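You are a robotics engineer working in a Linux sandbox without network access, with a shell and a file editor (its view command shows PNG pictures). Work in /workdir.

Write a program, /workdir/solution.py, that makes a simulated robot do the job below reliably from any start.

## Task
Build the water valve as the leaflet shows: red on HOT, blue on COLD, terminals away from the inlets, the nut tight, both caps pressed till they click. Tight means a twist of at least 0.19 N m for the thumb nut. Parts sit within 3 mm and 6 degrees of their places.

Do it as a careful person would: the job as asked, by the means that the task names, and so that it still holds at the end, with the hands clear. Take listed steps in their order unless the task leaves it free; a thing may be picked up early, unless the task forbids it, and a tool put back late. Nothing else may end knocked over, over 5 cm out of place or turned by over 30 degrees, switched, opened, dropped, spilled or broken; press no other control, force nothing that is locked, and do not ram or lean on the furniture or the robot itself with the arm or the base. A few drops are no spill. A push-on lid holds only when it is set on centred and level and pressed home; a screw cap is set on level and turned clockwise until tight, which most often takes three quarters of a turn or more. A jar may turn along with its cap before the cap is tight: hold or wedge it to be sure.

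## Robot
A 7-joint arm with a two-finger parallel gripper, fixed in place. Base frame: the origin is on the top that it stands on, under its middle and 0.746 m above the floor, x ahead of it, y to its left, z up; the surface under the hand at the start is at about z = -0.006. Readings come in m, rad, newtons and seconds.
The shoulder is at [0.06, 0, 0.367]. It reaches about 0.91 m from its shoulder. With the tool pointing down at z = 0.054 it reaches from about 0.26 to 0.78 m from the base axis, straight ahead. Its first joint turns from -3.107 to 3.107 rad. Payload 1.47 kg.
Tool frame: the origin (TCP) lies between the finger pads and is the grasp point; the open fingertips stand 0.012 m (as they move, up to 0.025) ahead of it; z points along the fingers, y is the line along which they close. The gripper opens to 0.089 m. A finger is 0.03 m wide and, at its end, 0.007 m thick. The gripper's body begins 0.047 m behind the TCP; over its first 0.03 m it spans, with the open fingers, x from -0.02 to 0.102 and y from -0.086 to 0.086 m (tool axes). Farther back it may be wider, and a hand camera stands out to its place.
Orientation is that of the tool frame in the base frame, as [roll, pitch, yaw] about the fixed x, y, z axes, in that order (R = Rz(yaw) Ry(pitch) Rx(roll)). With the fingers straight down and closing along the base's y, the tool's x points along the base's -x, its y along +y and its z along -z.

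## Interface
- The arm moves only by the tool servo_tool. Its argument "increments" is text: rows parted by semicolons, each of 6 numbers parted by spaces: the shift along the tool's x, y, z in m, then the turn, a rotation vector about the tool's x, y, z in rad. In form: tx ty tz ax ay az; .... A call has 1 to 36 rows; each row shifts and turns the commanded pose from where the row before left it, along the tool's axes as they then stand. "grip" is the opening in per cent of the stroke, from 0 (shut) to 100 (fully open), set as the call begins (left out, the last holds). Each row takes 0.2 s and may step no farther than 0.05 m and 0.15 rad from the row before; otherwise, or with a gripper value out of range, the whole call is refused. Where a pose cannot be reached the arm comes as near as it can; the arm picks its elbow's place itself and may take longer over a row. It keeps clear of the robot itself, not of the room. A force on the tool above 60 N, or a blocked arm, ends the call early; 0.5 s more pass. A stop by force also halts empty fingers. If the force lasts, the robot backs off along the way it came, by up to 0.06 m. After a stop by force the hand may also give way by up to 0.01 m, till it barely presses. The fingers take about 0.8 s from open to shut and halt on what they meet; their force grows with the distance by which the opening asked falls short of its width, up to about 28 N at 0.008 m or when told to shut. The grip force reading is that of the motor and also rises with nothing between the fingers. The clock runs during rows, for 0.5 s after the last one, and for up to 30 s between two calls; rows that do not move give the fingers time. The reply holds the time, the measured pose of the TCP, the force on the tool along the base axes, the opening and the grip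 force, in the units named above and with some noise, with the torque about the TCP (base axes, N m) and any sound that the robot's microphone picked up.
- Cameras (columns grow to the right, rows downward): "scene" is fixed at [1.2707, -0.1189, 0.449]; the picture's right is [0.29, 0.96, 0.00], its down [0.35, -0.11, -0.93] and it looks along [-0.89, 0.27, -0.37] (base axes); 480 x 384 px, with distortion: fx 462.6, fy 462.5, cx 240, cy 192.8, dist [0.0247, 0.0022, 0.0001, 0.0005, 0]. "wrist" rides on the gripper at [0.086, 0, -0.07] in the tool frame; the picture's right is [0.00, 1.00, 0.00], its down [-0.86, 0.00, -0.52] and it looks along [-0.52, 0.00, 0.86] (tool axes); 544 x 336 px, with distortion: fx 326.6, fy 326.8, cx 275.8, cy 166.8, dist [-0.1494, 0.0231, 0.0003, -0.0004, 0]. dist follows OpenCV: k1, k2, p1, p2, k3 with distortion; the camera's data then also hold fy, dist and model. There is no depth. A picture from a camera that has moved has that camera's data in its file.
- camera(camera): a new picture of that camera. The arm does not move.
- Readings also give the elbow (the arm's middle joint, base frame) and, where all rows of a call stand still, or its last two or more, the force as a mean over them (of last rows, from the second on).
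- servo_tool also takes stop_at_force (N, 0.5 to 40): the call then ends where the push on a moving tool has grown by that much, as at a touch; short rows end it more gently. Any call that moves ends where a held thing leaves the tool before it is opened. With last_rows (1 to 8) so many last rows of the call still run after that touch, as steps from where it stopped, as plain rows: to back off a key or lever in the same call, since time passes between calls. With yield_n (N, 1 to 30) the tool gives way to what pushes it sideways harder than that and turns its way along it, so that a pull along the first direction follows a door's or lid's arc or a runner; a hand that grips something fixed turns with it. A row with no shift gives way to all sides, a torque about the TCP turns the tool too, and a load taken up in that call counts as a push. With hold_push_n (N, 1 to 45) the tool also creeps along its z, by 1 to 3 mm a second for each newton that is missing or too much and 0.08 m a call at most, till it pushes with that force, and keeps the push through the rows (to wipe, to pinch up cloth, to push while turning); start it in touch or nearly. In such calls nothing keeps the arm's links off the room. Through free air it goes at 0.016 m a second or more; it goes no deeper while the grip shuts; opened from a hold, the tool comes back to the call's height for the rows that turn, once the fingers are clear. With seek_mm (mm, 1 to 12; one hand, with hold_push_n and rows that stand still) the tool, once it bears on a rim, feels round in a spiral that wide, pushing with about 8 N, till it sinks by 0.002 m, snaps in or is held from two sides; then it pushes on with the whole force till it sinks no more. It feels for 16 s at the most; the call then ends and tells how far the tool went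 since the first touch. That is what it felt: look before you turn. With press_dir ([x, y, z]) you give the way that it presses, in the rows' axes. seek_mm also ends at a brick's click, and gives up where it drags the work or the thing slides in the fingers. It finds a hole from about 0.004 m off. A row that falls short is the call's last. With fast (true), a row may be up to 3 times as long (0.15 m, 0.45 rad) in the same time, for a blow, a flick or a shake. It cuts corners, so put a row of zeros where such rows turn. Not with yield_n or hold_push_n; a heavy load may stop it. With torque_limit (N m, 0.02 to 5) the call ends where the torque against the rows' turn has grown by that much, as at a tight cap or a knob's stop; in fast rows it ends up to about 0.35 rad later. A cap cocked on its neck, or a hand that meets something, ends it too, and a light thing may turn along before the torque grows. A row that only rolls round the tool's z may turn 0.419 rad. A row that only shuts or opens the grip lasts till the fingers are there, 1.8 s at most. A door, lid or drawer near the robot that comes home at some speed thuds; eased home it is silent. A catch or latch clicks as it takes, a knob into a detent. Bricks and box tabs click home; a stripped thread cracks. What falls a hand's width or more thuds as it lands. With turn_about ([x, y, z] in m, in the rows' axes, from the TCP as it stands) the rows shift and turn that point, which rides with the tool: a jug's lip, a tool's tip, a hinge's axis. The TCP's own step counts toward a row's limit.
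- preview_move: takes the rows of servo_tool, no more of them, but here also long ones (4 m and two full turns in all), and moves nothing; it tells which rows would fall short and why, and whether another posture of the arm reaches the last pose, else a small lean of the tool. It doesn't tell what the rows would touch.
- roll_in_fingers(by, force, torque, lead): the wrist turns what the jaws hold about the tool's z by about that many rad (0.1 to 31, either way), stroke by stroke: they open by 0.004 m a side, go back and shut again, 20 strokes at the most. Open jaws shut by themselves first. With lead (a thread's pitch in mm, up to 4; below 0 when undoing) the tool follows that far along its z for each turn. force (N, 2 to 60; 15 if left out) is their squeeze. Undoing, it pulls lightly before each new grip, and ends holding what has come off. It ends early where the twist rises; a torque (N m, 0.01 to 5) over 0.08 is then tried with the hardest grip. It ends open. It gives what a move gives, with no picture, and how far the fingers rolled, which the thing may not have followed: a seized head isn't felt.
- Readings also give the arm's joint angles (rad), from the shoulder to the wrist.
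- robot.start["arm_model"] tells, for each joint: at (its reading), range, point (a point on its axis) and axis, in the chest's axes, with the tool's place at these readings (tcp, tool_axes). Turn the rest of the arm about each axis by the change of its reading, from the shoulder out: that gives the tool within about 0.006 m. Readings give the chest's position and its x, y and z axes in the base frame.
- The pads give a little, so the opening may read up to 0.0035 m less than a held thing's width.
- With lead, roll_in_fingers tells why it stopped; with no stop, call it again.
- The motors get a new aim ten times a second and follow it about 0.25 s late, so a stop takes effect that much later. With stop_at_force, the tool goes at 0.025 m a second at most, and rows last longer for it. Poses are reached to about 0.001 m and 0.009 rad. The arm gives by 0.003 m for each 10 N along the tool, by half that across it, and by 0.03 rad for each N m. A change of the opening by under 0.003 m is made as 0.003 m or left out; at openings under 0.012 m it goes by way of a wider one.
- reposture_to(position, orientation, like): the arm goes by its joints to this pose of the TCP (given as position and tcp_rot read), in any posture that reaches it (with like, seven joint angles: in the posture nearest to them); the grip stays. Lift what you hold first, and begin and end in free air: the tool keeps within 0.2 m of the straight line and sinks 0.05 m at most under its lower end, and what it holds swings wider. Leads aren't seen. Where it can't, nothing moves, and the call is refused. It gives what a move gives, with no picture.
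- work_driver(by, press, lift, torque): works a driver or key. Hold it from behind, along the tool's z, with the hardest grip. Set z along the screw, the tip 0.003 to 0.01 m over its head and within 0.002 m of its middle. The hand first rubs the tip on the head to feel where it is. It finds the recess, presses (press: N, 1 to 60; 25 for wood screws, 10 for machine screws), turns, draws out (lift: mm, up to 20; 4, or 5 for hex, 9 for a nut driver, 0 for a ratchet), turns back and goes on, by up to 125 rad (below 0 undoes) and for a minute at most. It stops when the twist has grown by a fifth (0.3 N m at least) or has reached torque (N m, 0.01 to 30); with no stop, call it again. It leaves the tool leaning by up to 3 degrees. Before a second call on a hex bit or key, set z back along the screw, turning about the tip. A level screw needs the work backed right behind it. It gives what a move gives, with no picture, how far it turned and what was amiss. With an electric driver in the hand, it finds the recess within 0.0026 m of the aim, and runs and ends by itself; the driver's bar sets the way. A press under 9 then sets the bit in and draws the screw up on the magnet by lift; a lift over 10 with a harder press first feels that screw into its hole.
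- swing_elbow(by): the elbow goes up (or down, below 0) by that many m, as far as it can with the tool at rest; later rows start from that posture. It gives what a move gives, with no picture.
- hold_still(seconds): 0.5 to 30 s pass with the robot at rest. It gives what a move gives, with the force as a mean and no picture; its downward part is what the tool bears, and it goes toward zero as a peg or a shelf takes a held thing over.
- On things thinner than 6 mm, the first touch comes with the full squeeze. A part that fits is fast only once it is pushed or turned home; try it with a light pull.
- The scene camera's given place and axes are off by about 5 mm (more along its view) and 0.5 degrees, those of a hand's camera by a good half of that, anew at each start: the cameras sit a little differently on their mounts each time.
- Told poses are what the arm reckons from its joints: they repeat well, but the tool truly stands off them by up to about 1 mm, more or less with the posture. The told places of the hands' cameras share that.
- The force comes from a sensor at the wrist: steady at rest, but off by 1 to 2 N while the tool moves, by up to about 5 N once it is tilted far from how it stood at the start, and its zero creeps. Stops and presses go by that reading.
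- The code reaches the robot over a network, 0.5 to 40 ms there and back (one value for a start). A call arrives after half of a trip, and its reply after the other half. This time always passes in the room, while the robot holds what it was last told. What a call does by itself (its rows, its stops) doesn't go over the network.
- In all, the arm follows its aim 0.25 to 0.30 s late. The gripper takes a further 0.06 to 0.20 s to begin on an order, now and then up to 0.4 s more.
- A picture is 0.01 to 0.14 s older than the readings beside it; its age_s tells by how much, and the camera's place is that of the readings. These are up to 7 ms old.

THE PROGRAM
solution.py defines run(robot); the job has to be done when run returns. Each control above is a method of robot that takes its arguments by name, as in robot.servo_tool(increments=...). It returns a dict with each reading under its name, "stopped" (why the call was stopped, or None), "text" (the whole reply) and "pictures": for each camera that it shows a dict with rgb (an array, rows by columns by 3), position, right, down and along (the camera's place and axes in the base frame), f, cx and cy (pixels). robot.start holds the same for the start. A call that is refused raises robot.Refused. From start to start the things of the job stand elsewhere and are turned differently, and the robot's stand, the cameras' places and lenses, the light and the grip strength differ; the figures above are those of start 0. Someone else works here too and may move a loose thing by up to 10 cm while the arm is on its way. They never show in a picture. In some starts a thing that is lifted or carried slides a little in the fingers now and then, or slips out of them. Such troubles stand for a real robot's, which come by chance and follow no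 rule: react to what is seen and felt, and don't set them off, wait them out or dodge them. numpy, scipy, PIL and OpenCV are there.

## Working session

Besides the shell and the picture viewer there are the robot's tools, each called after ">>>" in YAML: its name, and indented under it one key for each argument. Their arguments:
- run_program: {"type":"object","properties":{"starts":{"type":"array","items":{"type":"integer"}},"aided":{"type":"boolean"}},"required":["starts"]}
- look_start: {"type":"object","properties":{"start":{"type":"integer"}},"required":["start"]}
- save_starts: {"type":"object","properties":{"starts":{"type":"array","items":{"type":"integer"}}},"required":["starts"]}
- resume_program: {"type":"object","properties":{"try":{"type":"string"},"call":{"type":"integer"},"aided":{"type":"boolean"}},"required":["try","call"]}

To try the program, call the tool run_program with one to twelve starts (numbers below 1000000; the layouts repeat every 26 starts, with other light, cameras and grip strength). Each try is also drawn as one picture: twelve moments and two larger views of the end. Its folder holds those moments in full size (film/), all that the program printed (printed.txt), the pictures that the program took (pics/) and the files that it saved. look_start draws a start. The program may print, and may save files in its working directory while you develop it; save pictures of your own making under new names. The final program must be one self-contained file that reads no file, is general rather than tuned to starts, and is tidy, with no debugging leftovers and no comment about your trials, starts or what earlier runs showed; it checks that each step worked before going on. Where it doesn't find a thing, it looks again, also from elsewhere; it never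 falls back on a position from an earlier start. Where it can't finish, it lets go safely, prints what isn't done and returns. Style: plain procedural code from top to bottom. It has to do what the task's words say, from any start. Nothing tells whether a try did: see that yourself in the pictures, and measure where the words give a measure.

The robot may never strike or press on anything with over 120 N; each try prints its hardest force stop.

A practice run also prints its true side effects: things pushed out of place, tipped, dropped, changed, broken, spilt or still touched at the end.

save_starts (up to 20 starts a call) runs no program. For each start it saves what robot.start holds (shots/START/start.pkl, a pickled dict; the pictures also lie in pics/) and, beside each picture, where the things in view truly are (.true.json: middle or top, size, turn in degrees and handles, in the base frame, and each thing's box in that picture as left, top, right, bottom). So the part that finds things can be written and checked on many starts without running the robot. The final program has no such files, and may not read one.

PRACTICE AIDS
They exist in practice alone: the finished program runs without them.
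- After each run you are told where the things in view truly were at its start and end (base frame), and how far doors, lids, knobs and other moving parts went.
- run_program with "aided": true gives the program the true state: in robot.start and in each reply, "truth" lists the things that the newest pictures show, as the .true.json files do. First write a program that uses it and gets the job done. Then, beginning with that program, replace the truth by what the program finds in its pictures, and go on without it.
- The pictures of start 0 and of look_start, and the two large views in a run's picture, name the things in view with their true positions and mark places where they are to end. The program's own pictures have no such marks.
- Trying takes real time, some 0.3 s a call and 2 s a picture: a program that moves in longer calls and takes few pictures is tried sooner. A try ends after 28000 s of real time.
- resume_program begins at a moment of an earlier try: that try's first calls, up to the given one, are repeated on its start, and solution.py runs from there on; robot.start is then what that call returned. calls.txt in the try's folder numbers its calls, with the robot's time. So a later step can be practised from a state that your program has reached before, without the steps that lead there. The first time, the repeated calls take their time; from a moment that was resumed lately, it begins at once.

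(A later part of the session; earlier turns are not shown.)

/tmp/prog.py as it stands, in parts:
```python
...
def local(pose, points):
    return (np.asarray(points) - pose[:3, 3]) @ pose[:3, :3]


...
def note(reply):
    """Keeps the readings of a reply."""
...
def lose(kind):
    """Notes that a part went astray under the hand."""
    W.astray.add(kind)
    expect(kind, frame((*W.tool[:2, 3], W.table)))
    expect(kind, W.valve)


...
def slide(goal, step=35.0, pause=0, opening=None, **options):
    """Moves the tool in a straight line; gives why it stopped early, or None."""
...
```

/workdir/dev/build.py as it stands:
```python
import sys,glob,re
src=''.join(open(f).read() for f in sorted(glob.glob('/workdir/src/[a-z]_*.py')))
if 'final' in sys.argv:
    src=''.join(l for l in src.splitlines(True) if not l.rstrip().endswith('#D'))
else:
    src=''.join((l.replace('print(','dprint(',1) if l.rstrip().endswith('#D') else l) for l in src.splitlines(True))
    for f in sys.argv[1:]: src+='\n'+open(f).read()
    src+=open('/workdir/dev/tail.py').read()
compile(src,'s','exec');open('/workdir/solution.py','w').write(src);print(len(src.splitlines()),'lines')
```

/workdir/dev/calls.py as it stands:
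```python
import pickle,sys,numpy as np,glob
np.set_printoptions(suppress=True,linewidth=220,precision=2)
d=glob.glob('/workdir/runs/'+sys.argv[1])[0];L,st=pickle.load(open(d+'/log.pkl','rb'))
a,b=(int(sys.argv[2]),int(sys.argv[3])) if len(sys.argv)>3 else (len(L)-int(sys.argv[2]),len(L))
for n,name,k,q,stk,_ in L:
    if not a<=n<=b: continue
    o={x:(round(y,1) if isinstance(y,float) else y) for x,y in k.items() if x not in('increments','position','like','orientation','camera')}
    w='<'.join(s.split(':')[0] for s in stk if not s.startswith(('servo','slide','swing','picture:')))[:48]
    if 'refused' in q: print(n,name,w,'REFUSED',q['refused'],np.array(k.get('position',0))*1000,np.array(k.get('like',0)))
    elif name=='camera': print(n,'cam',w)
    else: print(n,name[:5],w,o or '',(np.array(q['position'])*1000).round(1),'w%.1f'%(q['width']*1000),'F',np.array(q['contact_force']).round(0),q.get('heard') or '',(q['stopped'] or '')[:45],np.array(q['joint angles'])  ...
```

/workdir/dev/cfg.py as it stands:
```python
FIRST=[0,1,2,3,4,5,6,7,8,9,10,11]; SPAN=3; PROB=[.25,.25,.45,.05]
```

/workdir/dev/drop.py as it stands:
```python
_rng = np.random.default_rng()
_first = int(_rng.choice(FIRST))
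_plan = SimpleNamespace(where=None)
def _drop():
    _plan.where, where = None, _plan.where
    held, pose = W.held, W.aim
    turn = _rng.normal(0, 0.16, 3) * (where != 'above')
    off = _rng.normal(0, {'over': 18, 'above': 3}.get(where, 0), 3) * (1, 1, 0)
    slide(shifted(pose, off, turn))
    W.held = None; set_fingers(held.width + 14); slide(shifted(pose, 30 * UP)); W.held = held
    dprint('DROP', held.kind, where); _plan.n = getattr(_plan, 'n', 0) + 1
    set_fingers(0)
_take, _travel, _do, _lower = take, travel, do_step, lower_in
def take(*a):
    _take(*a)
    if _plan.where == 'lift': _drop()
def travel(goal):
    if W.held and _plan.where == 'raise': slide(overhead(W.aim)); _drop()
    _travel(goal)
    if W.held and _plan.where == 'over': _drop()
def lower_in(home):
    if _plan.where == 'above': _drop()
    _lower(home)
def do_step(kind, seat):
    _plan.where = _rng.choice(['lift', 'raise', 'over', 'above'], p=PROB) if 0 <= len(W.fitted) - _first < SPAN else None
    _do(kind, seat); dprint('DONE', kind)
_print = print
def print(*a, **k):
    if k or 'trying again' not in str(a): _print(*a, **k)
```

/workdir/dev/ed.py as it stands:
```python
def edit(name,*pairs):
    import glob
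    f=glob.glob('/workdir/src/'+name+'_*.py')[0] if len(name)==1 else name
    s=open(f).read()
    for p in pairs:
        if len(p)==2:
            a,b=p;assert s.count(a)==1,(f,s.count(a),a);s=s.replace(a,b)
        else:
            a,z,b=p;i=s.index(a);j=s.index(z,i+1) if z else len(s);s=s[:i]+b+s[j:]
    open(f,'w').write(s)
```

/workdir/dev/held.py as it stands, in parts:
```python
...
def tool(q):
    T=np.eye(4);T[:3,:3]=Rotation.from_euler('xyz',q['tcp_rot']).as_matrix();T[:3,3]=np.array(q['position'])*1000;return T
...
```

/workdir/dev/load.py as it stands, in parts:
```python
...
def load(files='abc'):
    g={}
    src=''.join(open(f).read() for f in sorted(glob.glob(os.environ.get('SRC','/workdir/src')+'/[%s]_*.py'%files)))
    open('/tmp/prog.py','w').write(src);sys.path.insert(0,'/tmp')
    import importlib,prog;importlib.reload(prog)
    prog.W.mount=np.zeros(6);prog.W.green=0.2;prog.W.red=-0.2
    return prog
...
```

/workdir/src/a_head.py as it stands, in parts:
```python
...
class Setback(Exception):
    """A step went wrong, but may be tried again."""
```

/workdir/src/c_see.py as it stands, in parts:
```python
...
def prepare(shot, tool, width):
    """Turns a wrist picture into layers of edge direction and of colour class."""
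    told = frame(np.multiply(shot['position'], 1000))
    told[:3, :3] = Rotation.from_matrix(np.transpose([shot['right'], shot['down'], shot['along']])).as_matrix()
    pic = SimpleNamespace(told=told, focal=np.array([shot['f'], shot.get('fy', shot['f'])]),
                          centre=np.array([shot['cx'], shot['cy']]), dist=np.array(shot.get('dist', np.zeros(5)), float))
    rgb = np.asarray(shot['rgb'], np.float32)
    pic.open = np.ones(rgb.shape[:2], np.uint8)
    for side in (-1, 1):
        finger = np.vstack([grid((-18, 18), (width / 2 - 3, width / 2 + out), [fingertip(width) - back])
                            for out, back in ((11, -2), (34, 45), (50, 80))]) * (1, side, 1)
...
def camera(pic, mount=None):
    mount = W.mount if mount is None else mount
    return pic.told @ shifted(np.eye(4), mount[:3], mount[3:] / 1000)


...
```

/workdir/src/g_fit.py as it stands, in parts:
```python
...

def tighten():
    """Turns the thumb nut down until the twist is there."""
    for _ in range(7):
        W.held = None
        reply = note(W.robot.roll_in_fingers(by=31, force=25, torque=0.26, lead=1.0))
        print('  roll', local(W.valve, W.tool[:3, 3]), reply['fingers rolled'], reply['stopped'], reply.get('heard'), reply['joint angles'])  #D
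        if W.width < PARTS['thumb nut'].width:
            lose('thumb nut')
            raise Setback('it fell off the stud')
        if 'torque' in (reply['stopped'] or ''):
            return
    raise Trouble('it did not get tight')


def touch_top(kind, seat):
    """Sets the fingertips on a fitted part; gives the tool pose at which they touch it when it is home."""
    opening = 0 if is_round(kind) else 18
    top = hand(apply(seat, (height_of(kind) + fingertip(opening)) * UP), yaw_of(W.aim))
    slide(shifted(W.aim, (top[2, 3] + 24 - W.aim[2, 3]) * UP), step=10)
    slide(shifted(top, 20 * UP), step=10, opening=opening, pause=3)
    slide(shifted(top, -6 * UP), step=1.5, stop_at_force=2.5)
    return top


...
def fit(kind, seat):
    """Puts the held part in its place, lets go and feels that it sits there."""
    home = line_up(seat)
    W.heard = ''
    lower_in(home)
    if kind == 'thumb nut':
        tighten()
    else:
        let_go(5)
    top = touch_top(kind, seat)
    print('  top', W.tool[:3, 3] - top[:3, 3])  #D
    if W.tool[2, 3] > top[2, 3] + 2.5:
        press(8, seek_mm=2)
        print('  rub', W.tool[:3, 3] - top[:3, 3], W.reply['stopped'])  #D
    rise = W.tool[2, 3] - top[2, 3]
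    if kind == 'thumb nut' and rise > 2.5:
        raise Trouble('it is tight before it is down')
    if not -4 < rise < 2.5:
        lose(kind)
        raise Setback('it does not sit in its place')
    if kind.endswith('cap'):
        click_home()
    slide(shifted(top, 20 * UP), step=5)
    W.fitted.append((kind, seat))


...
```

>>> resume_program:
  try: "018_start37"
  call: 440
  aided: true

```text
start 37: the program ran to its end; ended at 1077 s after 121 calls; force stops 0; side effects: none; picture: runs/021_start37/film.png
truly, at the start (base frame, m): valve diaphragm middle [0.453, 0.361, 0.003], turned -19.0 degrees; valve plunger middle [0.45, 0.087, 0.01], turned 170.0 degrees; guide tube middle [0.307, 0.145, 0.022], turned 85.0 degrees; red solenoid middle [0.773, 0.198, 0.007], turned 48.0 degrees; inlet screen middle [0.107, 0.368, 0.006], turned 46.0 degrees; valve diaphragm middle [0.371, 0.021, 0.003], turned -67.0 degrees; valve plunger middle [0.443, 0.15, 0.01], turned -59.0 degrees; guide tube middle [0.21, 0.119, 0.022], turned 31.0 degrees; blue solenoid middle [0.294, 0.238, 0.007], turned 18.0 degrees; inlet screen middle [0.283, 0.379, 0.006], turned 173.0 degrees; yoke plate middle [0.531, 0.4, 0.008], turned 0.0 degrees; red dust cap middle [0.727, 0.328, 0.007], turned 97.0 degrees; blue dust cap middle [0.559, 0.322, 0.007], turned -107.0 degrees; thumb nut middle [0.672, 0.321, 0.003], turned 165.0 degrees; plunger holder middle [0.25, 0.326, 0.001], turned 0.0 degrees; leaflet middle [0.402, 0.552, 0.127], turned 5.0 degrees
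truly, at the end (base frame, m): guide tube middle [0.407, 0.28, 0.061], turned 91.0 degrees; red solenoid middle [0.408, 0.287, 0.065], turned 0.0 degrees; guide tube middle [0.465, 0.28, 0.061], turned 27.0 degrees; blue solenoid middle [0.465, 0.287, 0.065], turned 2.0 degrees; inlet screen middle [0.283, 0.379, 0.006], turned 173.0 degrees; yoke plate middle [0.436, 0.279, 0.08], turned 0.0 degrees; red dust cap middle [0.727, 0.328, 0.007], turned 97.0 degrees; blue dust cap middle [0.559, 0.322, 0.007], turned -107.0 degrees; thumb nut middle [0.435, 0.28, 0.09], turned 123.0 degrees; plate rest middle [0.531, 0.4, 0.0], turned 0.0 degrees; plunger holder middle [0.25, 0.326, 0.001], turned 0.0 degrees; leaflet middle [0.402, 0.552, 0.127], turned 5.0 degrees
[1.436, 0.552, -0.791, 2.203, 0.679, 0.654, 1.714]
0.5 12 0.15 {} turned 24 -0.08 True  114.0
0.5 12 0.18 {} turned 25 -0.06 True  113.0
0.5 12 0.21 {} turned 26 -0.05 True  113.0
0.5 12 0.24 {} turned 28 0.2 False  112.0
0.5 12 0.27 {} turned 29 0.26 False  111.0
1.2 3 0.21 {} turned 34 0.0 True  110.0
1.2 3 0.24 {} turned 34 -0.01 True  109.0
1.2 3 0.27 {} turned 36 -0.04 True  108.0
1.2 3 0.3 {} turned 68 0.18 False  108.0
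-1.2 3 None {} turned -69 0.03 False  120.0
-0.5 3 None {} turned -28 -0.22 False  129.0
0.7 24 0.05 {} turned 5 -0.16 True  130.0
0.7 24 0.05 {} turned 4 -0.15 True  130.0
0.7 24 0.05 {} turned 4 -0.15 True  131.0
0.7 24 0.08 {} turned 4 -0.14 True  131.0
0.7 24 0.11 {} turned 4 -0.09 True  132.0
0.7 24 0.14 {} turned 4 -0.06 True  132.0
0.7 24 0.17 {} turned 5 -0.02 True  132.0
0.7 24 0.2 {} turned 6 -0.05 True  132.0
0.7 24 0.23 {} turned 8 0.01 True  130.0
0.7 24 0.26 {} turned 10 0.05 True  129.0
1.2 3 0.24 {} turned 14 -0.2 True  148.0
1.2 3 0.27 {} turned 69 -0.06 False  124.0
1.2 3 0.3 {} turned 69 -0.05 False  123.0
```

```bash
cd /workdir; grep -n roll_in runs/018_start39/calls.txt; cat > solution.py <<'E'
import numpy as np
def run(robot):
    def nut():
        t=[t for t in robot.camera(camera='wrist')['truth'] if 'nut' in t['name']]
        return t[0]['yaw'] if t else None
    def rot(a,n,**k): return robot.servo_tool(increments=';'.join(['0 0 0 0 0 %f'%(a/n)]*n),**k)
    r=rot(-.5,3);print(nut());r=rot(0,4,grip=0);print(r['grasp_force'],r['torque'])
    for a,n in ((-.1,14),(.1,20)):
        out=[]
        for i in range(n):
            r=rot(a,1);out.append('%s:%.2f%s'%(nut(),r['torque'][2],r.get('heard') or ''))
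        print(*out)
    rot(0,3,grip=42)
E
```

```text
421:421 690.2 s roll_in_fingers
422:422 751.9 s roll_in_fingers
423:423 777.4 s roll_in_fingers
```

>>> resume_program:
  try: "018_start39"
  call: 423
  aided: true

```text
start 39: the program ran to its end; ended at 808 s after 72 calls; force stops 0; side effects: none; picture: runs/022_start39/film.png
truly, at the start (base frame, m): valve diaphragm middle [0.416, -0.163, 0.004], turned -177.0 degrees; valve plunger middle [0.257, -0.245, 0.011], turned -108.0 degrees; guide tube middle [0.47, -0.277, 0.023], turned -93.0 degrees; red solenoid middle [0.75, -0.299, 0.008], turned 91.0 degrees; inlet screen middle [0.316, -0.172, 0.006], turned -8.0 degrees; valve diaphragm middle [0.355, -0.135, 0.004], turned -154.0 degrees; valve plunger middle [0.392, -0.042, 0.011], turned 102.0 degrees; guide tube middle [0.297, 0.168, 0.023], turned 106.0 degrees; blue solenoid middle [0.608, -0.417, 0.008], turned 159.0 degrees; inlet screen middle [0.461, 0.012, 0.006], turned 171.0 degrees; yoke plate middle [0.695, -0.219, 0.009], turned -72.0 degrees; red dust cap middle [0.409, -0.252, 0.008], turned 139.0 degrees; blue dust cap middle [0.665, -0.337, 0.008], turned 149.0 degrees; thumb nut middle [0.434, -0.375, 0.004], turned 101.0 degrees
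truly, at the end (base frame, m): guide tube middle [0.483, -0.081, 0.062], turned -84.0 degrees; red solenoid middle [0.488, -0.075, 0.066], turned -40.0 degrees; inlet screen middle [0.316, -0.172, 0.006], turned -8.0 degrees; guide tube middle [0.528, -0.118, 0.062], turned 46.0 degrees; blue solenoid middle [0.532, -0.112, 0.066], turned -39.0 degrees; inlet screen middle [0.461, 0.012, 0.006], turned 171.0 degrees; yoke plate middle [0.506, -0.099, 0.08], turned -40.0 degrees; red dust cap middle [0.409, -0.252, 0.008], turned 139.0 degrees; blue dust cap middle [0.665, -0.337, 0.008], turned 149.0 degrees; thumb nut middle [0.505, -0.099, 0.09], turned 77.0 degrees; leaflet middle [0.639, 0.069, 0.128], turned -40.0 degrees; plunger holder middle [0.393, 0.056, 0.002], turned -40.0 degrees; plate rest middle [0.695, -0.219, 0.001], turned -72.0 degrees
96.0
25.2 [-0.09, -0.13, 0.03]
102.0:-0.19 107.0:-0.10 113.0:-0.12 119.0:-0.08 124.0:-0.08 130.0:-0.10 136.0:-0.09 142.0:-0.08 147.0:-0.05 153.0:-0.04 159.0:-0.05 164.0:-0.01 170.0:-0.01 176.0:0.01
170.0:0.04 165.0:0.06 159.0:0.08 153.0:0.09 148.0:0.11 142.0:0.13 136.0:0.14 130.0:0.16 125.0:0.17 119.0:0.15 113.0:0.20 108.0:0.22 102.0:0.20 97.0:0.21 91.0:0.25 85.0:0.31 80.0:0.22 78.0:0.28 77.0:0.23 77.0:0.22
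```

```bash
cd /workdir/dev; python3 - <<'E'
from ed import edit
edit('g',("def tighten():","def touch_top(",'''def tighten():
    """Turns the thumb nut down until the twist is there; the margin asked for shrinks where the pads slide."""
    W.held = None
    for torque in (0.3, 0.3, 0.3, 0.28, 0.26, 0.24, 0.22, 0.2):
        reply = note(W.robot.roll_in_fingers(by=31, force=25, torque=torque, lead=1.0))
        print('  roll', torque, local(W.valve, W.tool[:3, 3]), reply['fingers rolled'], reply['stopped'], reply.get('heard'))  #D
        if W.width < PARTS['thumb nut'].width:
            lose('thumb nut')
            raise Setback('it fell off the stud')
        if 'torque' in (reply['stopped'] or ''):
            return
    print('thumb nut: the pads slide on it, so that its twist could not be confirmed')


'''),("'it is tight before it is down'","'the thumb nut did not go down'"))
import json
p=json.load(open('/workdir/runs/018_start36/pics/000_wrist.json'))['position']
open('cfg.py','a').write('NODROP=[%s]\n'%p)
edit('drop.py',("if 0 <= len(W.fitted) - _first < SPAN else","if 0 <= len(W.fitted) - _first < SPAN and not any(np.allclose(W.robot.start['pictures']['wrist']['position'], p, atol=3e-4) for p in NODROP) else"))
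E
python3 build.py cfg.py drop.py
```

```text
1480 lines
```

>>> run_program:
  starts: [36,40,41,42,43,44]
  aided: true

```text
start 36: the program ran to its end; ended at 1135 s after 616 calls; force stops 0; side effects: none; picture: runs/023_start36/film.png
truly, at the start (base frame, m): valve diaphragm middle [0.289, 0.097, 0.002], turned 155.0 degrees; valve plunger middle [0.41, 0.184, 0.009], turned 172.0 degrees; guide tube middle [0.366, 0.399, 0.021], turned -150.0 degrees; red solenoid middle [0.779, 0.23, 0.006], turned -150.0 degrees; inlet screen middle [0.221, 0.167, 0.005], turned 93.0 degrees; valve diaphragm middle [0.468, 0.066, 0.002], turned 105.0 degrees; valve plunger middle [0.524, 0.248, 0.009], turned -68.0 degrees; guide tube middle [0.277, 0.25, 0.021], turned 171.0 degrees; blue solenoid middle [0.722, 0.334, 0.006], turned -83.0 degrees; inlet screen middle [0.332, 0.13, 0.005], turned 133.0 degrees; yoke plate middle [0.578, 0.416, 0.007], turned 11.0 degrees; red dust cap middle [0.534, 0.183, 0.006], turned 27.0 degrees; blue dust cap middle [0.624, 0.266, 0.006], turned 166.0 degrees; thumb nut middle [0.398, 0.137, 0.002], turned 21.0 degrees; leaflet middle [0.397, 0.548, 0.126], turned 4.0 degrees; plunger holder middle [0.235, 0.352, 0.0], turned 4.0 degrees
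truly, at the end (base frame, m): guide tube middle [0.452, 0.317, 0.06], turned -171.0 degrees; red solenoid middle [0.394, 0.321, 0.064], turned 2.0 degrees; guide tube middle [0.394, 0.314, 0.06], turned 145.0 degrees; blue solenoid middle [0.451, 0.324, 0.064], turned 8.0 degrees; yoke plate middle [0.423, 0.315, 0.078], turned 3.0 degrees; red dust cap middle [0.397, 0.262, 0.056], turned 101.0 degrees; blue dust cap middle [0.455, 0.266, 0.056], turned -131.0 degrees; thumb nut middle [0.423, 0.316, 0.088], turned -50.0 degrees; plate rest middle [0.578, 0.415, -0.001], turned 11.0 degrees; plunger holder middle [0.235, 0.352, 0.0], turned 4.0 degrees; leaflet middle [0.397, 0.548, 0.126], turned 4.0 degrees
The valve is built.
real 1014 cpu 73

start 40: the program ran to its end; ended at 1591 s after 993 calls; force stops 0; side effects: none; picture: runs/023_start40/film.png
truly, at the start (base frame, m): valve diaphragm middle [0.582, 0.362, 0.001], turned 40.0 degrees; valve plunger middle [0.402, 0.107, 0.008], turned 31.0 degrees; guide tube middle [0.392, 0.193, 0.02], turned -72.0 degrees; red solenoid middle [0.51, 0.1, 0.005], turned 5.0 degrees; inlet screen middle [0.238, 0.393, 0.003], turned 30.0 degrees; valve diaphragm middle [0.289, 0.17, 0.001], turned 141.0 degrees; valve plunger middle [0.366, 0.046, 0.008], turned -174.0 degrees; guide tube middle [0.509, 0.356, 0.02], turned 74.0 degrees; blue solenoid middle [0.571, 0.038, 0.005], turned 126.0 degrees; inlet screen middle [0.433, 0.301, 0.003], turned 174.0 degrees; yoke plate middle [0.779, 0.295, 0.006], turned -7.0 degrees; red dust cap middle [0.864, 0.122, 0.005], turned 10.0 degrees; blue dust cap middle [0.64, 0.148, 0.005], turned 101.0 degrees; thumb nut middle [0.821,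 0.178, 0.001], turned 166.0 degrees; plunger holder middle [0.362, 0.323, -0.001], turned -1.0 degrees
truly, at the end (base frame, m): guide tube middle [0.517, 0.273, 0.059], turned -128.0 degrees; red solenoid middle [0.518, 0.28, 0.063], turned -3.0 degrees; guide tube middle [0.575, 0.272, 0.059], turned -180.0 degrees; blue solenoid middle [0.573, 0.279, 0.063], turned 18.0 degrees; yoke plate middle [0.546, 0.272, 0.077], turned -1.0 degrees; red dust cap middle [0.516, 0.22, 0.055], turned 91.0 degrees; blue dust cap middle [0.574, 0.219, 0.056], turned 179.0 degrees; thumb nut middle [0.546, 0.272, 0.087], turned 137.0 degrees; plate rest middle [0.779, 0.295, -0.002], turned -7.0 degrees; plunger holder middle [0.362, 0.323, -0.001], turned -1.0 degrees; leaflet middle [0.562, 0.528, 0.125], turned 6.0 degrees
Stopped: it did not click. Not fitted: blue cap
real 1248 cpu 113

start 41: the program ran to its end; ended at 1954 s after 1370 calls; force stops 1, the hardest at 60 N; side effects: none; picture: runs/023_start41/film.png
truly, at the start (base frame, m): valve diaphragm middle [0.111, 0.431, -0.001], turned -68.0 degrees; valve plunger middle [0.357, 0.112, 0.006], turned 146.0 degrees; guide tube middle [0.245, 0.152, 0.018], turned 77.0 degrees; red solenoid middle [0.624, 0.226, 0.003], turned 32.0 degrees; inlet screen middle [0.403, -0.026, 0.002], turned -6.0 degrees; valve diaphragm middle [0.293, 0.222, -0.001], turned -106.0 degrees; valve plunger middle [0.171, 0.206, 0.006], turned -38.0 degrees; guide tube middle [0.347, 0.32, 0.018], turned 144.0 degrees; blue solenoid middle [0.543, 0.078, 0.003], turned 111.0 degrees; inlet screen middle [0.346, 0.064, 0.002], turned 58.0 degrees; yoke plate middle [0.601, 0.312, 0.004], turned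 -24.0 degrees; red dust cap middle [0.811, 0.283, 0.003], turned 26.0 degrees; blue dust cap middle [0.734, 0.242, 0.003], turned -98.0 degrees; thumb nut middle [0.608, -0.021, -0.001], turned -116.0 degrees; plunger holder middle [0.239, 0.296, -0.003], turned 0.0 degrees; leaflet middle [0.536, 0.469, 0.123], turned 3.0 degrees
truly, at the end (base frame, m): guide tube middle [0.395, 0.246, 0.057], turned 71.0 degrees; red solenoid middle [0.395, 0.254, 0.061], turned -1.0 degrees; inlet screen middle [0.394, 0.194, 0.052], turned 20.0 degrees; guide tube middle [0.453, 0.247, 0.057], turned 121.0 degrees; blue solenoid middle [0.453, 0.254, 0.061], turned 1.0 degrees; inlet screen middle [0.429, 0.211, 0.018], turned 134.0 degrees; yoke plate middle [0.424, 0.246, 0.076], turned 0.0 degrees; red dust cap middle [0.811, 0.283, 0.003], turned 26.0 degrees; blue dust cap middle [0.734, 0.242, 0.003], turned -98.0 degrees; thumb nut middle [0.424, 0.246, 0.086], turned -130.0 degrees; plunger holder middle [0.239, 0.296, -0.003], turned 0.0 degrees; plate rest middle [0.601, 0.313, -0.004], turned -24.0 degrees; leaflet middle [0.536, 0.469, 0.123], turned 3.0 degrees
Stopped: it went wrong too often. Not fitted: inlet screen, red cap, blue cap
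real 1604 cpu 249

start 42: the program ran to its end; ended at 1547 s after 1084 calls; force stops 0; side effects: none; picture: runs/023_start42/film.png
truly, at the start (base frame, m): valve diaphragm middle [0.21, 0.41, 0.003], turned -6.0 degrees; valve plunger middle [0.166, 0.398, 0.01], turned -112.0 degrees; guide tube middle [0.316, 0.092, 0.022], turned 44.0 degrees; red solenoid middle [0.592, 0.235, 0.007], turned 10.0 degrees; inlet screen middle [0.305, -0.004, 0.005], turned -73.0 degrees; valve diaphragm middle [0.339, 0.163, 0.003], turned -67.0 degrees; valve plunger middle [0.374, 0.197, 0.01], turned 45.0 degrees; guide tube middle [0.246, 0.039, 0.022], turned -174.0 degrees; blue solenoid middle [0.47, 0.148, 0.007], turned 119.0 degrees; inlet screen middle [0.355, 0.371, 0.005], turned 34.0 degrees; yoke plate middle [0.507, 0.418, 0.008], turned 26.0 degrees; red dust cap middle [0.489, 0.294, 0.007], turned 94.0 degrees; blue dust cap middle [0.623, 0.081, 0.007], turned -17.0 degrees; thumb nut middle [0.596, 0.372, 0.003], turned -127.0 degrees; plate rest middle [0.507, 0.418, 0.0], turned 26.0 degrees; leaflet middle [0.269, 0.562, 0.127], turned 4.0 degrees
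truly, at the end (base frame, m): valve diaphragm middle [0.308, 0.287, 0.039], turned -23.0 degrees; valve plunger middle [0.166, 0.398, 0.01], turned -112.0 degrees; guide tube middle [0.316, 0.092, 0.022], turned 44.0 degrees; red solenoid middle [0.592, 0.235, 0.007], turned 10.0 degrees; inlet screen middle [0.305, -0.004, 0.005], turned -73.0 degrees; valve diaphragm middle [0.333, 0.252, 0.019], turned 16.0 degrees; valve plunger middle [0.374, 0.197, 0.01], turned 45.0 degrees; guide tube middle [0.246, 0.039, 0.022], turned -174.0 degrees; blue solenoid middle [0.47, 0.148, 0.007], turned 119.0 degrees; inlet screen middle [0.355, 0.371, 0.005], turned 34.0 degrees; yoke plate middle [0.507, 0.418, 0.008], turned 26.0 degrees; red dust cap middle [0.489, 0.294, 0.007], turned 94.0 degrees; blue dust cap middle [0.623, 0.081, 0.007], turned -17.0 degrees; thumb nut middle [0.596, 0.372, 0.003], turned -127.0 degrees; plate rest middle [0.507, 0.418, 0.0], turned 26.0 degrees; plunger holder middle [0.15, 0.33, 0.001], turned 2.0 degrees
Stopped: it went wrong too often. Not fitted: diaphragm, plunger, plunger, guide tube, guide tube, red solenoid, blue solenoid, yoke plate, thumb nut, inlet screen, inlet screen, red cap, blue cap
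real 1368 cpu 454

start 43: the program ran to its end; ended at 1445 s after 1120 calls; force stops 0; side effects: none; picture: runs/023_start43/film.png
truly, at the start (base frame, m): valve diaphragm middle [0.55, 0.006, 0.007], turned 107.0 degrees; valve plunger middle [0.433, 0.009, 0.014], turned 134.0 degrees; guide tube middle [0.408, -0.27, 0.026], turned -110.0 degrees; red solenoid middle [0.519, -0.241, 0.011], turned -143.0 degrees; inlet screen middle [0.606, -0.107, 0.01], turned 73.0 degrees; valve diaphragm middle [0.654, 0.104, 0.007], turned -37.0 degrees; valve plunger middle [0.614, -0.159, 0.014], turned 153.0 degrees; guide tube middle [0.533, 0.106, 0.026], turned -79.0 degrees; blue solenoid middle [0.176, -0.066, 0.011], turned 37.0 degrees; inlet screen middle [0.863, -0.171, 0.01], turned 173.0 degrees; yoke plate middle [0.275, -0.202, 0.012], turned -155.0 degrees; red dust cap middle [0.371, -0.117, 0.011], turned -122.0 degrees; blue dust cap middle [0.425, 0.061, 0.011], turned 136.0 degrees; thumb nut middle [0.326, 0.082, 0.007], turned -146.0 degrees
truly, at the end (base frame, m): guide tube middle [0.448, -0.15, 0.065], turned -96.0 degrees; red solenoid middle [0.506, -0.164, 0.069], turned 172.0 degrees; inlet screen middle [0.606, -0.107, 0.01], turned 73.0 degrees; guide tube middle [0.506, -0.156, 0.065], turned -123.0 degrees; blue solenoid middle [0.448, -0.158, 0.069], turned 174.0 degrees; inlet screen middle [0.863, -0.171, 0.01], turned 173.0 degrees; yoke plate middle [0.477, -0.153, 0.084], turned 173.0 degrees; red dust cap middle [0.371, -0.117, 0.011], turned -122.0 degrees; blue dust cap middle [0.425, 0.061, 0.011], turned 136.0 degrees; thumb nut middle [0.487, -0.106, 0.026], turned 54.0 degrees
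Stopped: it was not found. Not fitted: thumb nut, inlet screen, inlet screen, red cap, blue cap
real 1142 cpu 193

start 44: the program ran to its end; ended at 1877 s after 1143 calls; force stops 0; side effects: none; picture: runs/023_start44/film.png
truly, at the start (base frame, m): valve diaphragm middle [0.518, 0.06, 0.006], turned 27.0 degrees; valve plunger middle [0.178, 0.064, 0.013], turned 108.0 degrees; guide tube middle [0.33, -0.047, 0.025], turned 128.0 degrees; red solenoid middle [0.738, -0.062, 0.01], turned 163.0 degrees; inlet screen middle [0.484, -0.226, 0.009], turned 20.0 degrees; valve diaphragm middle [0.474, -0.172, 0.006], turned -41.0 degrees; valve plunger middle [0.321, -0.22, 0.013], turned -109.0 degrees; guide tube middle [0.164, 0.022, 0.025], turned -171.0 degrees; blue solenoid middle [0.383, -0.179, 0.01], turned -103.0 degrees; inlet screen middle [0.274, -0.183, 0.009], turned 16.0 degrees; yoke plate middle [0.637, -0.098, 0.011], turned -32.0 degrees; red dust cap middle [0.558, -0.196, 0.01], turned 65.0 degrees; blue dust cap middle [0.708, -0.224, 0.01], turned 47.0 degrees; thumb nut middle [0.711, 0.046, 0.006], turned 7.0 degrees
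truly, at the end (base frame, m): 
Stopped: it did not click. Not fitted: red cap, blue cap
real 1635 cpu 143
```

```bash
cd /workdir/dev; cat > trk.py <<'E'
import pickle,sys,numpy as np,glob
np.set_printoptions(suppress=True,linewidth=220,precision=2)
for d in sorted(glob.glob('/workdir/runs/'+sys.argv[1])):
  L,st=pickle.load(open(d+'/log.pkl','rb'));last=None;V=st['valve'];vy=np.degrees(np.arctan2(V[1,0],V[0,0]));print(d)
  lo=int(sys.argv[3]) if len(sys.argv)>3 else 0
  for n,name,k,q,stk,_ in L:
    ts=[(tuple(((np.array(t['centre'])*1000-V[:3,3])@V[:3,:3]).round().astype(int).tolist()),round((t['yaw']-vy+180)%360-180),t['tilt']) for t in q.get('truth') or [] if sys.argv[2] in t['name']]
    if ts and ts!=last and n>=lo: print(' ',n,name[:6],'<'.join(s.split(':')[0] for s in stk if not s.startswith(('servo','slide','swing','picture:')))[:30],*ts);last=ts
E
python3 trk.py 023_start36 'blue sol'; python3 trk.py 023_start40 'blue sol'; grep -E "DROP|SETBACK|DONE" ../runs/023_start40/dev.txt | tr '\n' ';'; tail -22 ../runs/023_start40/dev.txt | cut -c1-200;  tail -12 ../runs/023_start44/dev.txt | cut -c1-200
```

```text
/workdir/runs/023_start36
  1 servo_  ((299, 0, 13), -87, 0)
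  375 servo_ set_fingers<take<take<fetch<do ((300, 0, 13), -87, 0)
  377 servo_ take<take<fetch<do_step<do_ste ((299, 0, 73), -87, 0)
  378 servo_ travel<travel<set_down<fetch<d ((300, 0, 73), -87, 0)
  379 servo_ travel<travel<set_down<fetch<d ((299, 0, 149), -87, 0)
  380 repost travel<travel<set_down<fetch<d ((111, -274, 151), -106, 0)
  381 servo_ set_down<fetch<do_step<do_step ((111, -274, 73), -106, 0)
  382 servo_ set_down<fetch<do_step<do_step ((112, -274, 23), -106, 0)
  383 servo_ set_down<fetch<do_step<do_step ((112, -274, 13), -106, 0)
  408 servo_ take<take<fetch<do_step<do_ste ((113, -274, 74), -106, 0)
  409 servo_ travel<travel<line_up<fit<do_s ((112, -274, 149), -106, 0)
  410 repost travel<travel<line_up<fit<do_s ((29, 9, 150), 1, 0)
  411 servo_ line_up<fit<do_step<do_step ((28, 8, 121), 1, 0)
  413 servo_ lower_in<lower_in<fit<do_step< ((28, 8, 113), 1, 0)
  414 servo_ lower_in<lower_in<fit<do_step< ((29, 9, 71), 1, 0)
  415 servo_ press<lower_in<lower_in<fit<do ((26, 7, 72), 2, 1)
  416 servo_ set_fingers<let_go<fit<do_step ((27, 7, 71), 3, 0)
  417 servo_ touch_top<fit<do_step<do_step ((27, 7, 71), 5, 0)
  419 servo_ touch_top<fit<do_step<do_step ((27, 7, 72), 5, 1)
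  420 servo_ press<fit<do_step<do_step ((28, 7, 71), 4, 1)
  421 servo_ fit<do_step<do_step ((27, 7, 71), 4, 0)
  452 servo_ touch_top<fit<do_step<do_step ((28, 7, 71), 4, 0)
  482 roll_i tighten<fit<do_step<do_step ((28, 8, 71), 6, 0)
  483 roll_i tighten<fit<do_step<do_step ((28, 7, 71), 4, 0)
/workdir/runs/023_start40
  1 servo_  ((30, -233, 13), 127, 0)
  716 servo_ set_fingers<take<take<fetch<do ((31, -233, 13), 127, 0)
  718 servo_ take<take<fetch<do_step<do_ste ((30, -233, 73), 127, 0)
  719 servo_ travel<travel<line_up<fit<do_s ((30, -233, 151), 127, 0)
  720 repost travel<travel<line_up<fit<do_s ((27, 8, 151), 19, 0)
  721 servo_ line_up<fit<do_step<do_step ((27, 7, 121), 19, 0)
  723 servo_ lower_in<lower_in<fit<do_step< ((26, 7, 114), 19, 0)
  724 servo_ lower_in<lower_in<fit<do_step< ((27, 8, 71), 19, 0)
  728 servo_ touch_top<fit<do_step<do_step ((28, 8, 71), 19, 0)
  757 servo_ lower_in<lower_in<fit<do_step< ((27, 8, 71), 19, 0)
#91 DONE diaphragm;#123 DONE diaphragm;#154 DONE plunger;#177 DROP plunger lift;#178 SETBACK it slipped out of the fingers;#287 DONE plunger;#311 DROP guide tube raise;#312 SETBACK it slipped out of the fingers;#420 DONE guide tube;#461 DROP guide tube over;#462 SETBACK it slipped out of the fingers;#665 DONE guide tube;#697 DONE red solenoid;#729 DONE blue solenoid;#762 DONE yoke plate;#828 DONE thumb nut;#859 DONE inlet screen;#890 DONE inlet screen;#956 DONE red cap;#947   line up [506.33   3.59  74.62   1.1    0.  ] valve [ 0.21 -0.28  0.16] servo [-0.06  0.   -0.38] sag [0.72 0.74 0.62 0.17 0.05 0.04 0.07 0.07]
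#949   in [ 0.32 -0.23  1.41] [0.1, -1.5, 0.9] None
#953   top [0.54 0.08 1.6 ]
#954   press [-5.9, -4.8, 19.7] None 
#955   press [-15.2, -8.5, 33.0] None snap
#956 DONE red cap
#965 locate blue cap [640. 148.] 0.91 [640.   148.     1.     0.91   0.25]
#965     mouth [ 0.92 10.6 ]
#965     mouth [ 0.92 10.6 ]
#965   ends 1.32
#965 grasp 0.2 polar [598.47   3.39  24.79  -0.07   0.  ] grip [ 0.   -0.   32.55] yaw -2.97 [31.88 44.88] None 1
#971   there 0.9
#974   there 0.88
#975   held [ 0.4   0.31 32.16] [ 0.45  0.19 32.36] [ 0.45 -0.01 32.36] [-0. -0.] 32.4
#980   line up [558.43   3.54  74.47   1.15   0.  ] valve [ 0.09 -0.14 -0.12] servo [ 0.43 -0.62  0.17] sag [0.64 0.67 0.5  0.08 0.03 0.07 0.06 0.05]
#982   in [0.74 0.48 9.39] [-0.1, -1.4, 0.6] None
#983   seek [-0.66  0.58  1.29] [-0.3, -1.3, 1.2] stopped in row 3: it sank and bears again, or is held from two sides; the commanded pose is now the measured one None
#987   top [ 0.35 -0.03  1.7 ]
#988   press [-7.6, -5.1, 21.7] None 
#989   press [-13.2, -7.2, 32.0] None 
#990   press [-20.5, -10.3, 45.7] None 
#991   press [-20.3, -10.3, 45.8] None 
#1116   ends 1.32
#1116 grasp 0.3 polar [535.2    2.77  29.5    0.02   0.  ] grip [ 0.    0.   32.55] yaw 2.79 [31.88 44.88] None 264
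#1122   there 0.89
#1125   there 0.91
#1126   held [-0.24 -0.27 32.35] [-0.28 -0.12 32.  ] [-0.28 -0.06 32.  ] [-0. -0.] 32.1
#1131   line up [390.25   2.92  79.1   -1.34  -0.  ] valve [-0.27  0.16  0.1 ] servo [-0.09  0.41 -0.1 ] sag [0.57 0.74 0.76 0.6  0.24 0.03 0.06 0.06]
#1133   in [ 0.25 -0.28  1.59] [0.1, -0.5, 0.0] None
#1137   top [0.35 0.04 1.8 ]
#1138   press [-5.7, 1.0, 20.7] None 
#1139   press [-8.4, 1.3, 32.0] None 
#1140   press [-11.1, 1.7, 44.2] None 
#1141   press [-11.1, 1.8, 44.2] None 
```

```bash
cd /workdir/dev; python3 calls.py 023_start40 981 993 q | cut -c1-230;  python3 calls.py 023_start44 1137 1143 q | cut -c1-230; grep -h -B1 -E "press" ../runs/0{15,23}_start{0,4,36}/dev.txt 2>/dev/null | cut -c1-80; cat > ../solution.py <<'E'
import numpy as np
from scipy.spatial.transform import Rotation as R
def run(robot):
    r=robot.start
    for i in range(16):
        F=np.array(r['contact_force']);M=R.from_euler('xyz',r['tcp_rot']).as_matrix()
        d=np.array([F[0]*.12,F[1]*.12,-min(1.2,(52-F[2])*.2)])@M/1000
        r=robot.servo_tool(increments='%f %f %f 0 0 0;0 0 0 0 0 0'%tuple(d))
        print(r['position'],r['contact_force'],r['tcp_rot'],r.get('heard'),r['stopped'])
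        if r.get('heard'): break
E
```

```text
981 servo lower_in<lower_in<fit<do_step<do_step {'stop_at_force': 3} [574.3 218.  103.5] w32.4 F [ 0. -1.  0.]   [ 0.37  0.62  0.03  1.87 -0.03  0.66 -1.13]
982 servo lower_in<lower_in<fit<do_step<do_step {'stop_at_force': 3} [575.1 218.4  83.9] w32.4 F [-0. -1.  1.]  stopped in row 13: the force on the tool chan [ 0.37  0.67  0.03  1.86 -0.03  0.62 -1.13]
983 servo press<lower_in<lower_in<fit<do_step<do_step {'hold_push_n': 8, 'press_dir': [0.0029999955000020247, -0.0004073445658840056, 0.9999954170382004], 'seek_mm': 2.5} [573.7 218.5  75.8] w32.4 F [-0. -1.  1.]  stopped in row 3
984 servo set_fingers<let_go<fit<do_step<do_step {'grip': 42.0} [573.7 218.6  75.8] w37.2 F [ 0. -1. -0.]   [ 0.38  0.68  0.03  1.87 -0.04  0.59 -1.12]
985 servo touch_top<fit<do_step<do_step  [573.6 218.9 115.8] w37.2 F [ 0. -1. -0.]   [ 0.37  0.59  0.04  1.88 -0.04  0.67 -1.12]
986 servo touch_top<fit<do_step<do_step {'grip': 0.0} [573.9 219.2 112. ] w0.0 F [ 0. -1. -0.]   [ 0.36  0.6   0.04  1.87 -0.03  0.67 -1.13]
987 servo touch_top<fit<do_step<do_step {'stop_at_force': 2.5} [574.2 219.   93.8] w0.0 F [ 1. -2.  0.]  stopped in row 15: the force on the tool chan [ 0.36  0.64  0.04  1.86 -0.04  0.64 -1.13]
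988 servo press<click_home<fit<do_step<do_step {'hold_push_n': 20, 'press_dir': [1.2246467991473532e-16, 1.232595164407831e-32, 1.0]} [576.4 219.8  93. ] w0.0 F [-8. -5. 22.]   [ 0.36  0.65  0.04  1.85 -0.04  0.64 -1.12]
989 servo press<click_home<fit<do_step<do_step {'hold_push_n': 32, 'press_dir': [-0.0, -0.0005926535550994539, 0.9999998243808664]} [576.4 220.   92.9] w0.0 F [-13.  -7.  32.]   [ 0.36  0.65  0.04  1.85 -0.04  0.64 -1.12]
990 servo press<click_home<fit<do_step<do_step {'hold_push_n': 45, 'press_dir': [-0.0, 0.0015926529164868282, 0.9999987317275394]} [576.4 220.1  92.7] w0.0 F [-20. -10.  46.]   [ 0.37  0.65  0.04  1.85 -0.04  0.64 -1.12]
991 servo press<click_home<fit<do_step<do_step {'hold_push_n': 45, 'press_dir': [0.003999989333341866, 0.0035926171201774142, 0.9999855464893284]} [576.4 220.1  92.7] w0.0 F [-20. -10.  46.]   [ 0.37  0.65  0.04  1.85 -0.04  0.64 
992 servo recover  [574.9 219.7  93.4] w0.0 F [-2. -2.  8.]   [ 0.36  0.64  0.05  1.86 -0.04  0.63 -1.12]
993 servo   [574.1 219.3 163.2] w0.0 F [ 0. -1. -0.]   [ 0.34  0.5   0.07  1.86 -0.04  0.78 -1.12]
1137 servo touch_top<fit<do_step<do_step {'stop_at_force': 2.5} [441.4 -83.8  98.9] w0.0 F [ 0. -0. -0.]  stopped in row 15: the force on the tool chan [-0.17  0.24 -0.04  2.54  0.02  0.36  1.32]
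1138 servo press<click_home<fit<do_step<do_step {'hold_push_n': 20, 'press_dir': [1.2246467991473535e-16, -0.0, 1.0]} [442.8 -84.2  98.1] w0.0 F [-6.  1. 21.]   [-0.17  0.25 -0.04  2.54  0.02  0.35  1.32]
1139 servo press<click_home<fit<do_step<do_step {'hold_push_n': 32, 'press_dir': [-0.0019999986666669337, 0.003592638676016657, 0.9999915464406072]} [444.4 -84.5  97.7] w0.0 F [-8.  1. 32.]   [-0.18  0.25 -0.04  2.53  0.03  0.35  
1140 servo press<click_home<fit<do_step<do_step {'hold_push_n': 45, 'press_dir': [-0.0019999986666669337, 0.0055926132503009, 0.9999823611856191]} [447.1 -84.8  97.4] w0.0 F [-11.   2.  44.]   [-0.18  0.26 -0.04  2.53  0.03  0.35 
1141 servo press<click_home<fit<do_step<do_step {'hold_push_n': 45, 'press_dir': [-0.0019999986666669337, 0.010592434315769526, 0.9999418984824063]} [447.2 -84.8  97.4] w0.0 F [-11.   2.  44.]   [-0.18  0.26 -0.04  2.53  0.03  0.3
1142 servo recover  [441.9 -83.7  98.9] w0.0 F [ 1. -0.  4.]   [-0.17  0.24 -0.04  2.54  0.03  0.35  1.31]
1143 servo   [441.  -83.6 170.1] w0.0 F [-0. -0. -1.]   [-0.16  0.02 -0.06  2.53  0.    0.59  1.33]
#489   in [ 0.57 -0.01  0.42] [1.4, -0.6, -3.2] snap
#490   press [ 0.67 -0.01 -0.08] [-3.9, -2.8, 9.9] None snap
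--
#552   in [ 0.28 -0.27  1.35] [-0.2, -0.2, 0.8] None
#553   press [ 0.18 -0.77  0.25] [-0.3, -0.5, 0.7] stopped in row 3: it sank and
--
#585   in [ 0.66 -0.72  0.91] [0.1, 0.9, -0.7] None
#586   press [ 0.86 -0.52  0.71] [-3.3, -2.8, 8.6] None 
--
#621   in [ 0.15 -0.58  0.81] [0.3, 1.1, 0.0] None
#622   press [1.15 0.02 0.61] [-4.5, -0.9, 8.4] None 
--
#580   top [0.53 0.24 1.4 ]
#581   press [-7.2, -6.9, 20.3] None snap
--
#612   top [ 0.54 -0.16  1.7 ]
#613   press [-7.1, -7.1, 19.7] None snap
```

>>> resume_program:
  try: "023_start40"
  call: 987
  aided: true

```text
start 40: the program ran to its end; ended at 1620 s after 7 calls; force stops 0; side effects: valve cap cold is still touched; picture: runs/024_start40/film.png
truly, at the start (base frame, m): valve diaphragm middle [0.582, 0.362, 0.001], turned 40.0 degrees; valve plunger middle [0.402, 0.107, 0.008], turned 31.0 degrees; guide tube middle [0.392, 0.193, 0.02], turned -72.0 degrees; red solenoid middle [0.51, 0.1, 0.005], turned 5.0 degrees; inlet screen middle [0.238, 0.393, 0.003], turned 30.0 degrees; valve diaphragm middle [0.289, 0.17, 0.001], turned 141.0 degrees; valve plunger middle [0.366, 0.046, 0.008], turned -174.0 degrees; guide tube middle [0.509, 0.356, 0.02], turned 74.0 degrees; blue solenoid middle [0.571, 0.038, 0.005], turned 126.0 degrees; inlet screen middle [0.433, 0.301, 0.003], turned 174.0 degrees; yoke plate middle [0.779, 0.295, 0.006], turned -7.0 degrees; red dust cap middle [0.864, 0.122, 0.005], turned 10.0 degrees; blue dust cap middle [0.64, 0.148, 0.005], turned 101.0 degrees; thumb nut middle [0.821, 0.178, 0.001], turned 166.0 degrees; plunger holder middle [0.362, 0.323, -0.001], turned -1.0 degrees
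truly, at the end (base frame, m): valve plunger middle [0.516, 0.273, 0.047], turned 32.0 degrees; guide tube middle [0.404, 0.111, 0.003], turned 42.0 degrees; red solenoid middle [0.518, 0.28, 0.049], turned -5.0 degrees; valve diaphragm middle [0.575, 0.27, 0.037], turned 126.0 degrees; valve plunger middle [0.575, 0.27, 0.047], turned 81.0 degrees; guide tube middle [0.732, 0.267, 0.003], turned 151.0 degrees; blue solenoid middle [0.572, 0.278, 0.049], turned 14.0 degrees; yoke plate middle [0.78, 0.296, 0.006], turned -8.0 degrees; red dust cap middle [0.516, 0.22, 0.055], turned 91.0 degrees; blue dust cap middle [0.574, 0.219, 0.055], turned -179.0 degrees; thumb nut middle [0.546, 0.272, 0.087], turned 178.0 degrees; plate rest middle [0.779, 0.295, -0.002], turned -7.0 degrees; plunger holder middle [0.362, 0.323, -0.001], turned -1.0 degrees; leaflet middle [0.562, 0.528, 0.125], turned 6.0 degrees
[0.5737, 0.2209, 0.093] [-11.0, -6.8, 33.3] [3.136, 0.0, 1.553] None None
[0.5736, 0.2208, 0.0929] [-11.0, -6.1, 34.6] [3.135, 0.0, 1.553] None None
[0.5732, 0.2207, 0.0924] [-9.3, -5.4, 34.8] [3.131, -0.004, 1.555] None None
[0.5731, 0.2206, 0.0924] [-7.7, -4.9, 35.3] [3.128, -0.005, 1.555] None None
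[0.573, 0.2205, 0.0924] [-6.4, -4.3, 35.9] [3.124, -0.007, 1.555] None None
[0.573, 0.2205, 0.0924] [-7.4, -4.6, 37.8] [3.124, -0.007, 1.555] None None
[0.5714, 0.2203, 0.0918] [-8.0, -3.9, 38.7] [3.122, -0.007, 1.557] snap None
```

```bash
cd /workdir/dev; tail -12 ../runs/018_start39/calls.txt | tr '\n' ';'; cat > ../solution.py <<'E'
import numpy as np
from scipy.spatial.transform import Rotation as R
def run(robot):
    S={'r':robot.start}
    def go(d,n=1,pause=0,**k):
        M=R.from_euler('xyz',S['r']['tcp_rot']).as_matrix()
        r=S['r']=robot.servo_tool(increments=';'.join(['%f %f %f 0 0 0'%tuple(np.array(d)@M/1000/n)]*n+['0 0 0 0 0 0']*pause),**k)
        print(np.round(d,1),k or '',(np.array(r['position'])*1000).round(1),r['contact_force'],r['tcp_rot'][:2],r.get('heard') or '',(r['stopped'] or '')[:30])
        return np.array(r['contact_force'])
    p0=np.array(robot.start['position'])*1000
    def reset():
        go((0,0,25),3);p=np.array(S['r']['position'])*1000;go(p0+(0,0,5)-p,3);return go((0,0,-12),10,stop_at_force=2.5)
    reset()
    for f in (20,32,45): go((0,0,0),10,hold_push_n=f,yield_n=2)
    F=reset()
    for f in (20,20,30,30,40,40,46,46,52,52):
        F=go((F[0]*.25,F[1]*.25,-(f-F[2])*.18),2,1)
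    reset()
E
```

```text
557 972.3 s servo_tool;558 972.3 s camera;559 973.4 s servo_tool;560 977.2 s servo_tool;561 978.6 s servo_tool;562 980.1 s servo_tool;563 981.5 s servo_tool;564 985.1 s servo_tool;565 987.6 s servo_tool;566 989.2 s servo_tool;567 990.1 s servo_tool;568 991.1 s servo_tool;
```

>>> resume_program:
  try: "018_start39"
  call: 564
  aided: true

```text
start 39: the program ran to its end; ended at 1018 s after 22 calls; force stops 0; side effects: valve cap cold is still touched; picture: runs/025_start39/film.png
truly, at the start (base frame, m): valve diaphragm middle [0.416, -0.163, 0.004], turned -177.0 degrees; valve plunger middle [0.257, -0.245, 0.011], turned -108.0 degrees; guide tube middle [0.47, -0.277, 0.023], turned -93.0 degrees; red solenoid middle [0.75, -0.299, 0.008], turned 91.0 degrees; inlet screen middle [0.316, -0.172, 0.006], turned -8.0 degrees; valve diaphragm middle [0.355, -0.135, 0.004], turned -154.0 degrees; valve plunger middle [0.392, -0.042, 0.011], turned 102.0 degrees; guide tube middle [0.297, 0.168, 0.023], turned 106.0 degrees; blue solenoid middle [0.608, -0.417, 0.008], turned 159.0 degrees; inlet screen middle [0.461, 0.012, 0.006], turned 171.0 degrees; yoke plate middle [0.695, -0.219, 0.009], turned -72.0 degrees; red dust cap middle [0.409, -0.252, 0.008], turned 139.0 degrees; blue dust cap middle [0.665, -0.337, 0.008], turned 149.0 degrees; thumb nut middle [0.434, -0.375, 0.004], turned 101.0 degrees
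truly, at the end (base frame, m): guide tube middle [0.483, -0.081, 0.062], turned -84.0 degrees; red solenoid middle [0.488, -0.075, 0.066], turned -40.0 degrees; guide tube middle [0.528, -0.118, 0.062], turned 46.0 degrees; blue solenoid middle [0.532, -0.112, 0.066], turned -38.0 degrees; yoke plate middle [0.506, -0.099, 0.081], turned -40.0 degrees; red dust cap middle [0.449, -0.121, 0.058], turned -131.0 degrees; blue dust cap middle [0.494, -0.158, 0.058], turned -130.0 degrees; thumb nut middle [0.505, -0.099, 0.091], turned 96.0 degrees; plate rest middle [0.695, -0.219, 0.001], turned -72.0 degrees; plunger holder middle [0.393, 0.056, 0.002], turned -40.0 degrees; leaflet middle [0.639, 0.069, 0.128], turned -40.0 degrees
[ 0  0 25]  [ 494.6 -157.3  122. ] [-0.3, 0.6, -0.1] [-3.14, 0.002]  
[  0.8  -0.2 -20.1]  [ 496.2 -157.6  101.7] [-0.6, 0.7, -0.5] [-3.138, 0.002]  
[  0   0 -12] {'stop_at_force': 2.5} [ 496.3 -157.6   96.8] [-0.5, 0.5, 0.7] [-3.138, 0.002]  stopped in row 6: the force on
[0 0 0] {'hold_push_n': 20, 'yield_n': 2} [ 495.5 -157.4   95.5] [-2.1, 1.1, 19.8] [3.131, -0.002] snap 
[0 0 0] {'hold_push_n': 32, 'yield_n': 2} [ 495.4 -157.2   95.4] [-1.8, 0.6, 31.1] [3.126, 0.0]  
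[0 0 0] {'hold_push_n': 45, 'yield_n': 2} [ 495.2 -157.2   95.3] [-1.2, 1.9, 44.3] [3.119, -0.003]  
[ 0  0 25]  [ 483.1 -153.4   95.7] [1.5, 0.1, 2.8] [-3.135, 0.003]  
[12.3 -4.1  6.2]  [ 494.5 -156.6  100. ] [-0.2, 0.6, 0.0] [-3.128, 0.007]  
[  0   0 -12] {'stop_at_force': 2.5} [ 494.8 -156.7   96. ] [-0.6, 0.4, 0.6] [-3.128, 0.007]  stopped in row 6: the force on
[-0.2  0.1 -3.5]  [ 494.8 -156.7   95.7] [-1.7, 1.3, 5.7] [-3.131, 0.005]  
[-0.4  0.3 -2.6]  [ 494.9 -156.7   95.6] [-4.8, 1.2, 12.6] [-3.131, 0.005]  
[-1.2  0.3 -3.1]  [ 494.8 -156.8   95.5] [-6.3, 2.1, 18.6] [-3.133, 0.005]  
[-1.6  0.5 -2.1]  [ 494.7 -156.8   95.5] [-5.1, 2.8, 21.4] [-3.138, 0.002]  
[-1.3  0.7 -3.3]  [ 494.6 -156.8   95.5] [-6.0, 2.4, 26.9] [-3.14, 0.002]  
[-1.5  0.6 -2.4]  [ 494.6 -156.7   95.4] [-5.7, 1.7, 30.1] [3.14, 0.002]  
[-1.4  0.4 -2.9]  [ 494.5 -156.7   95.4] [-5.0, 2.5, 35.1] [3.135, 0.0]  
[-1.2  0.6 -2. ]  [ 494.4 -156.7   95.4] [-5.3, 2.0, 38.4] [3.131, 0.0]  
[-1.3  0.5 -2.4]  [ 494.3 -156.6   95.3] [-4.0, 1.2, 40.9] [3.126, -0.002]  
[-1.   0.3 -2. ]  [ 494.3 -156.6   95.3] [-5.9, 1.9, 45.4] [3.126, -0.002]  
[ 0  0 25]  [ 484.2 -152.6   95.9] [0.9, 0.2, 1.8] [-3.133, 0.005]  
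[11.2 -4.9  6. ]  [ 494.4 -157.6  100.4] [-0.4, 0.7, 0.0] [-3.127, 0.007]  
[  0   0 -12] {'stop_at_force': 2.5} [ 494.5 -157.5   96. ] [-0.5, 0.5, 0.4] [-3.13, 0.007]  stopped in row 6: the force on
```

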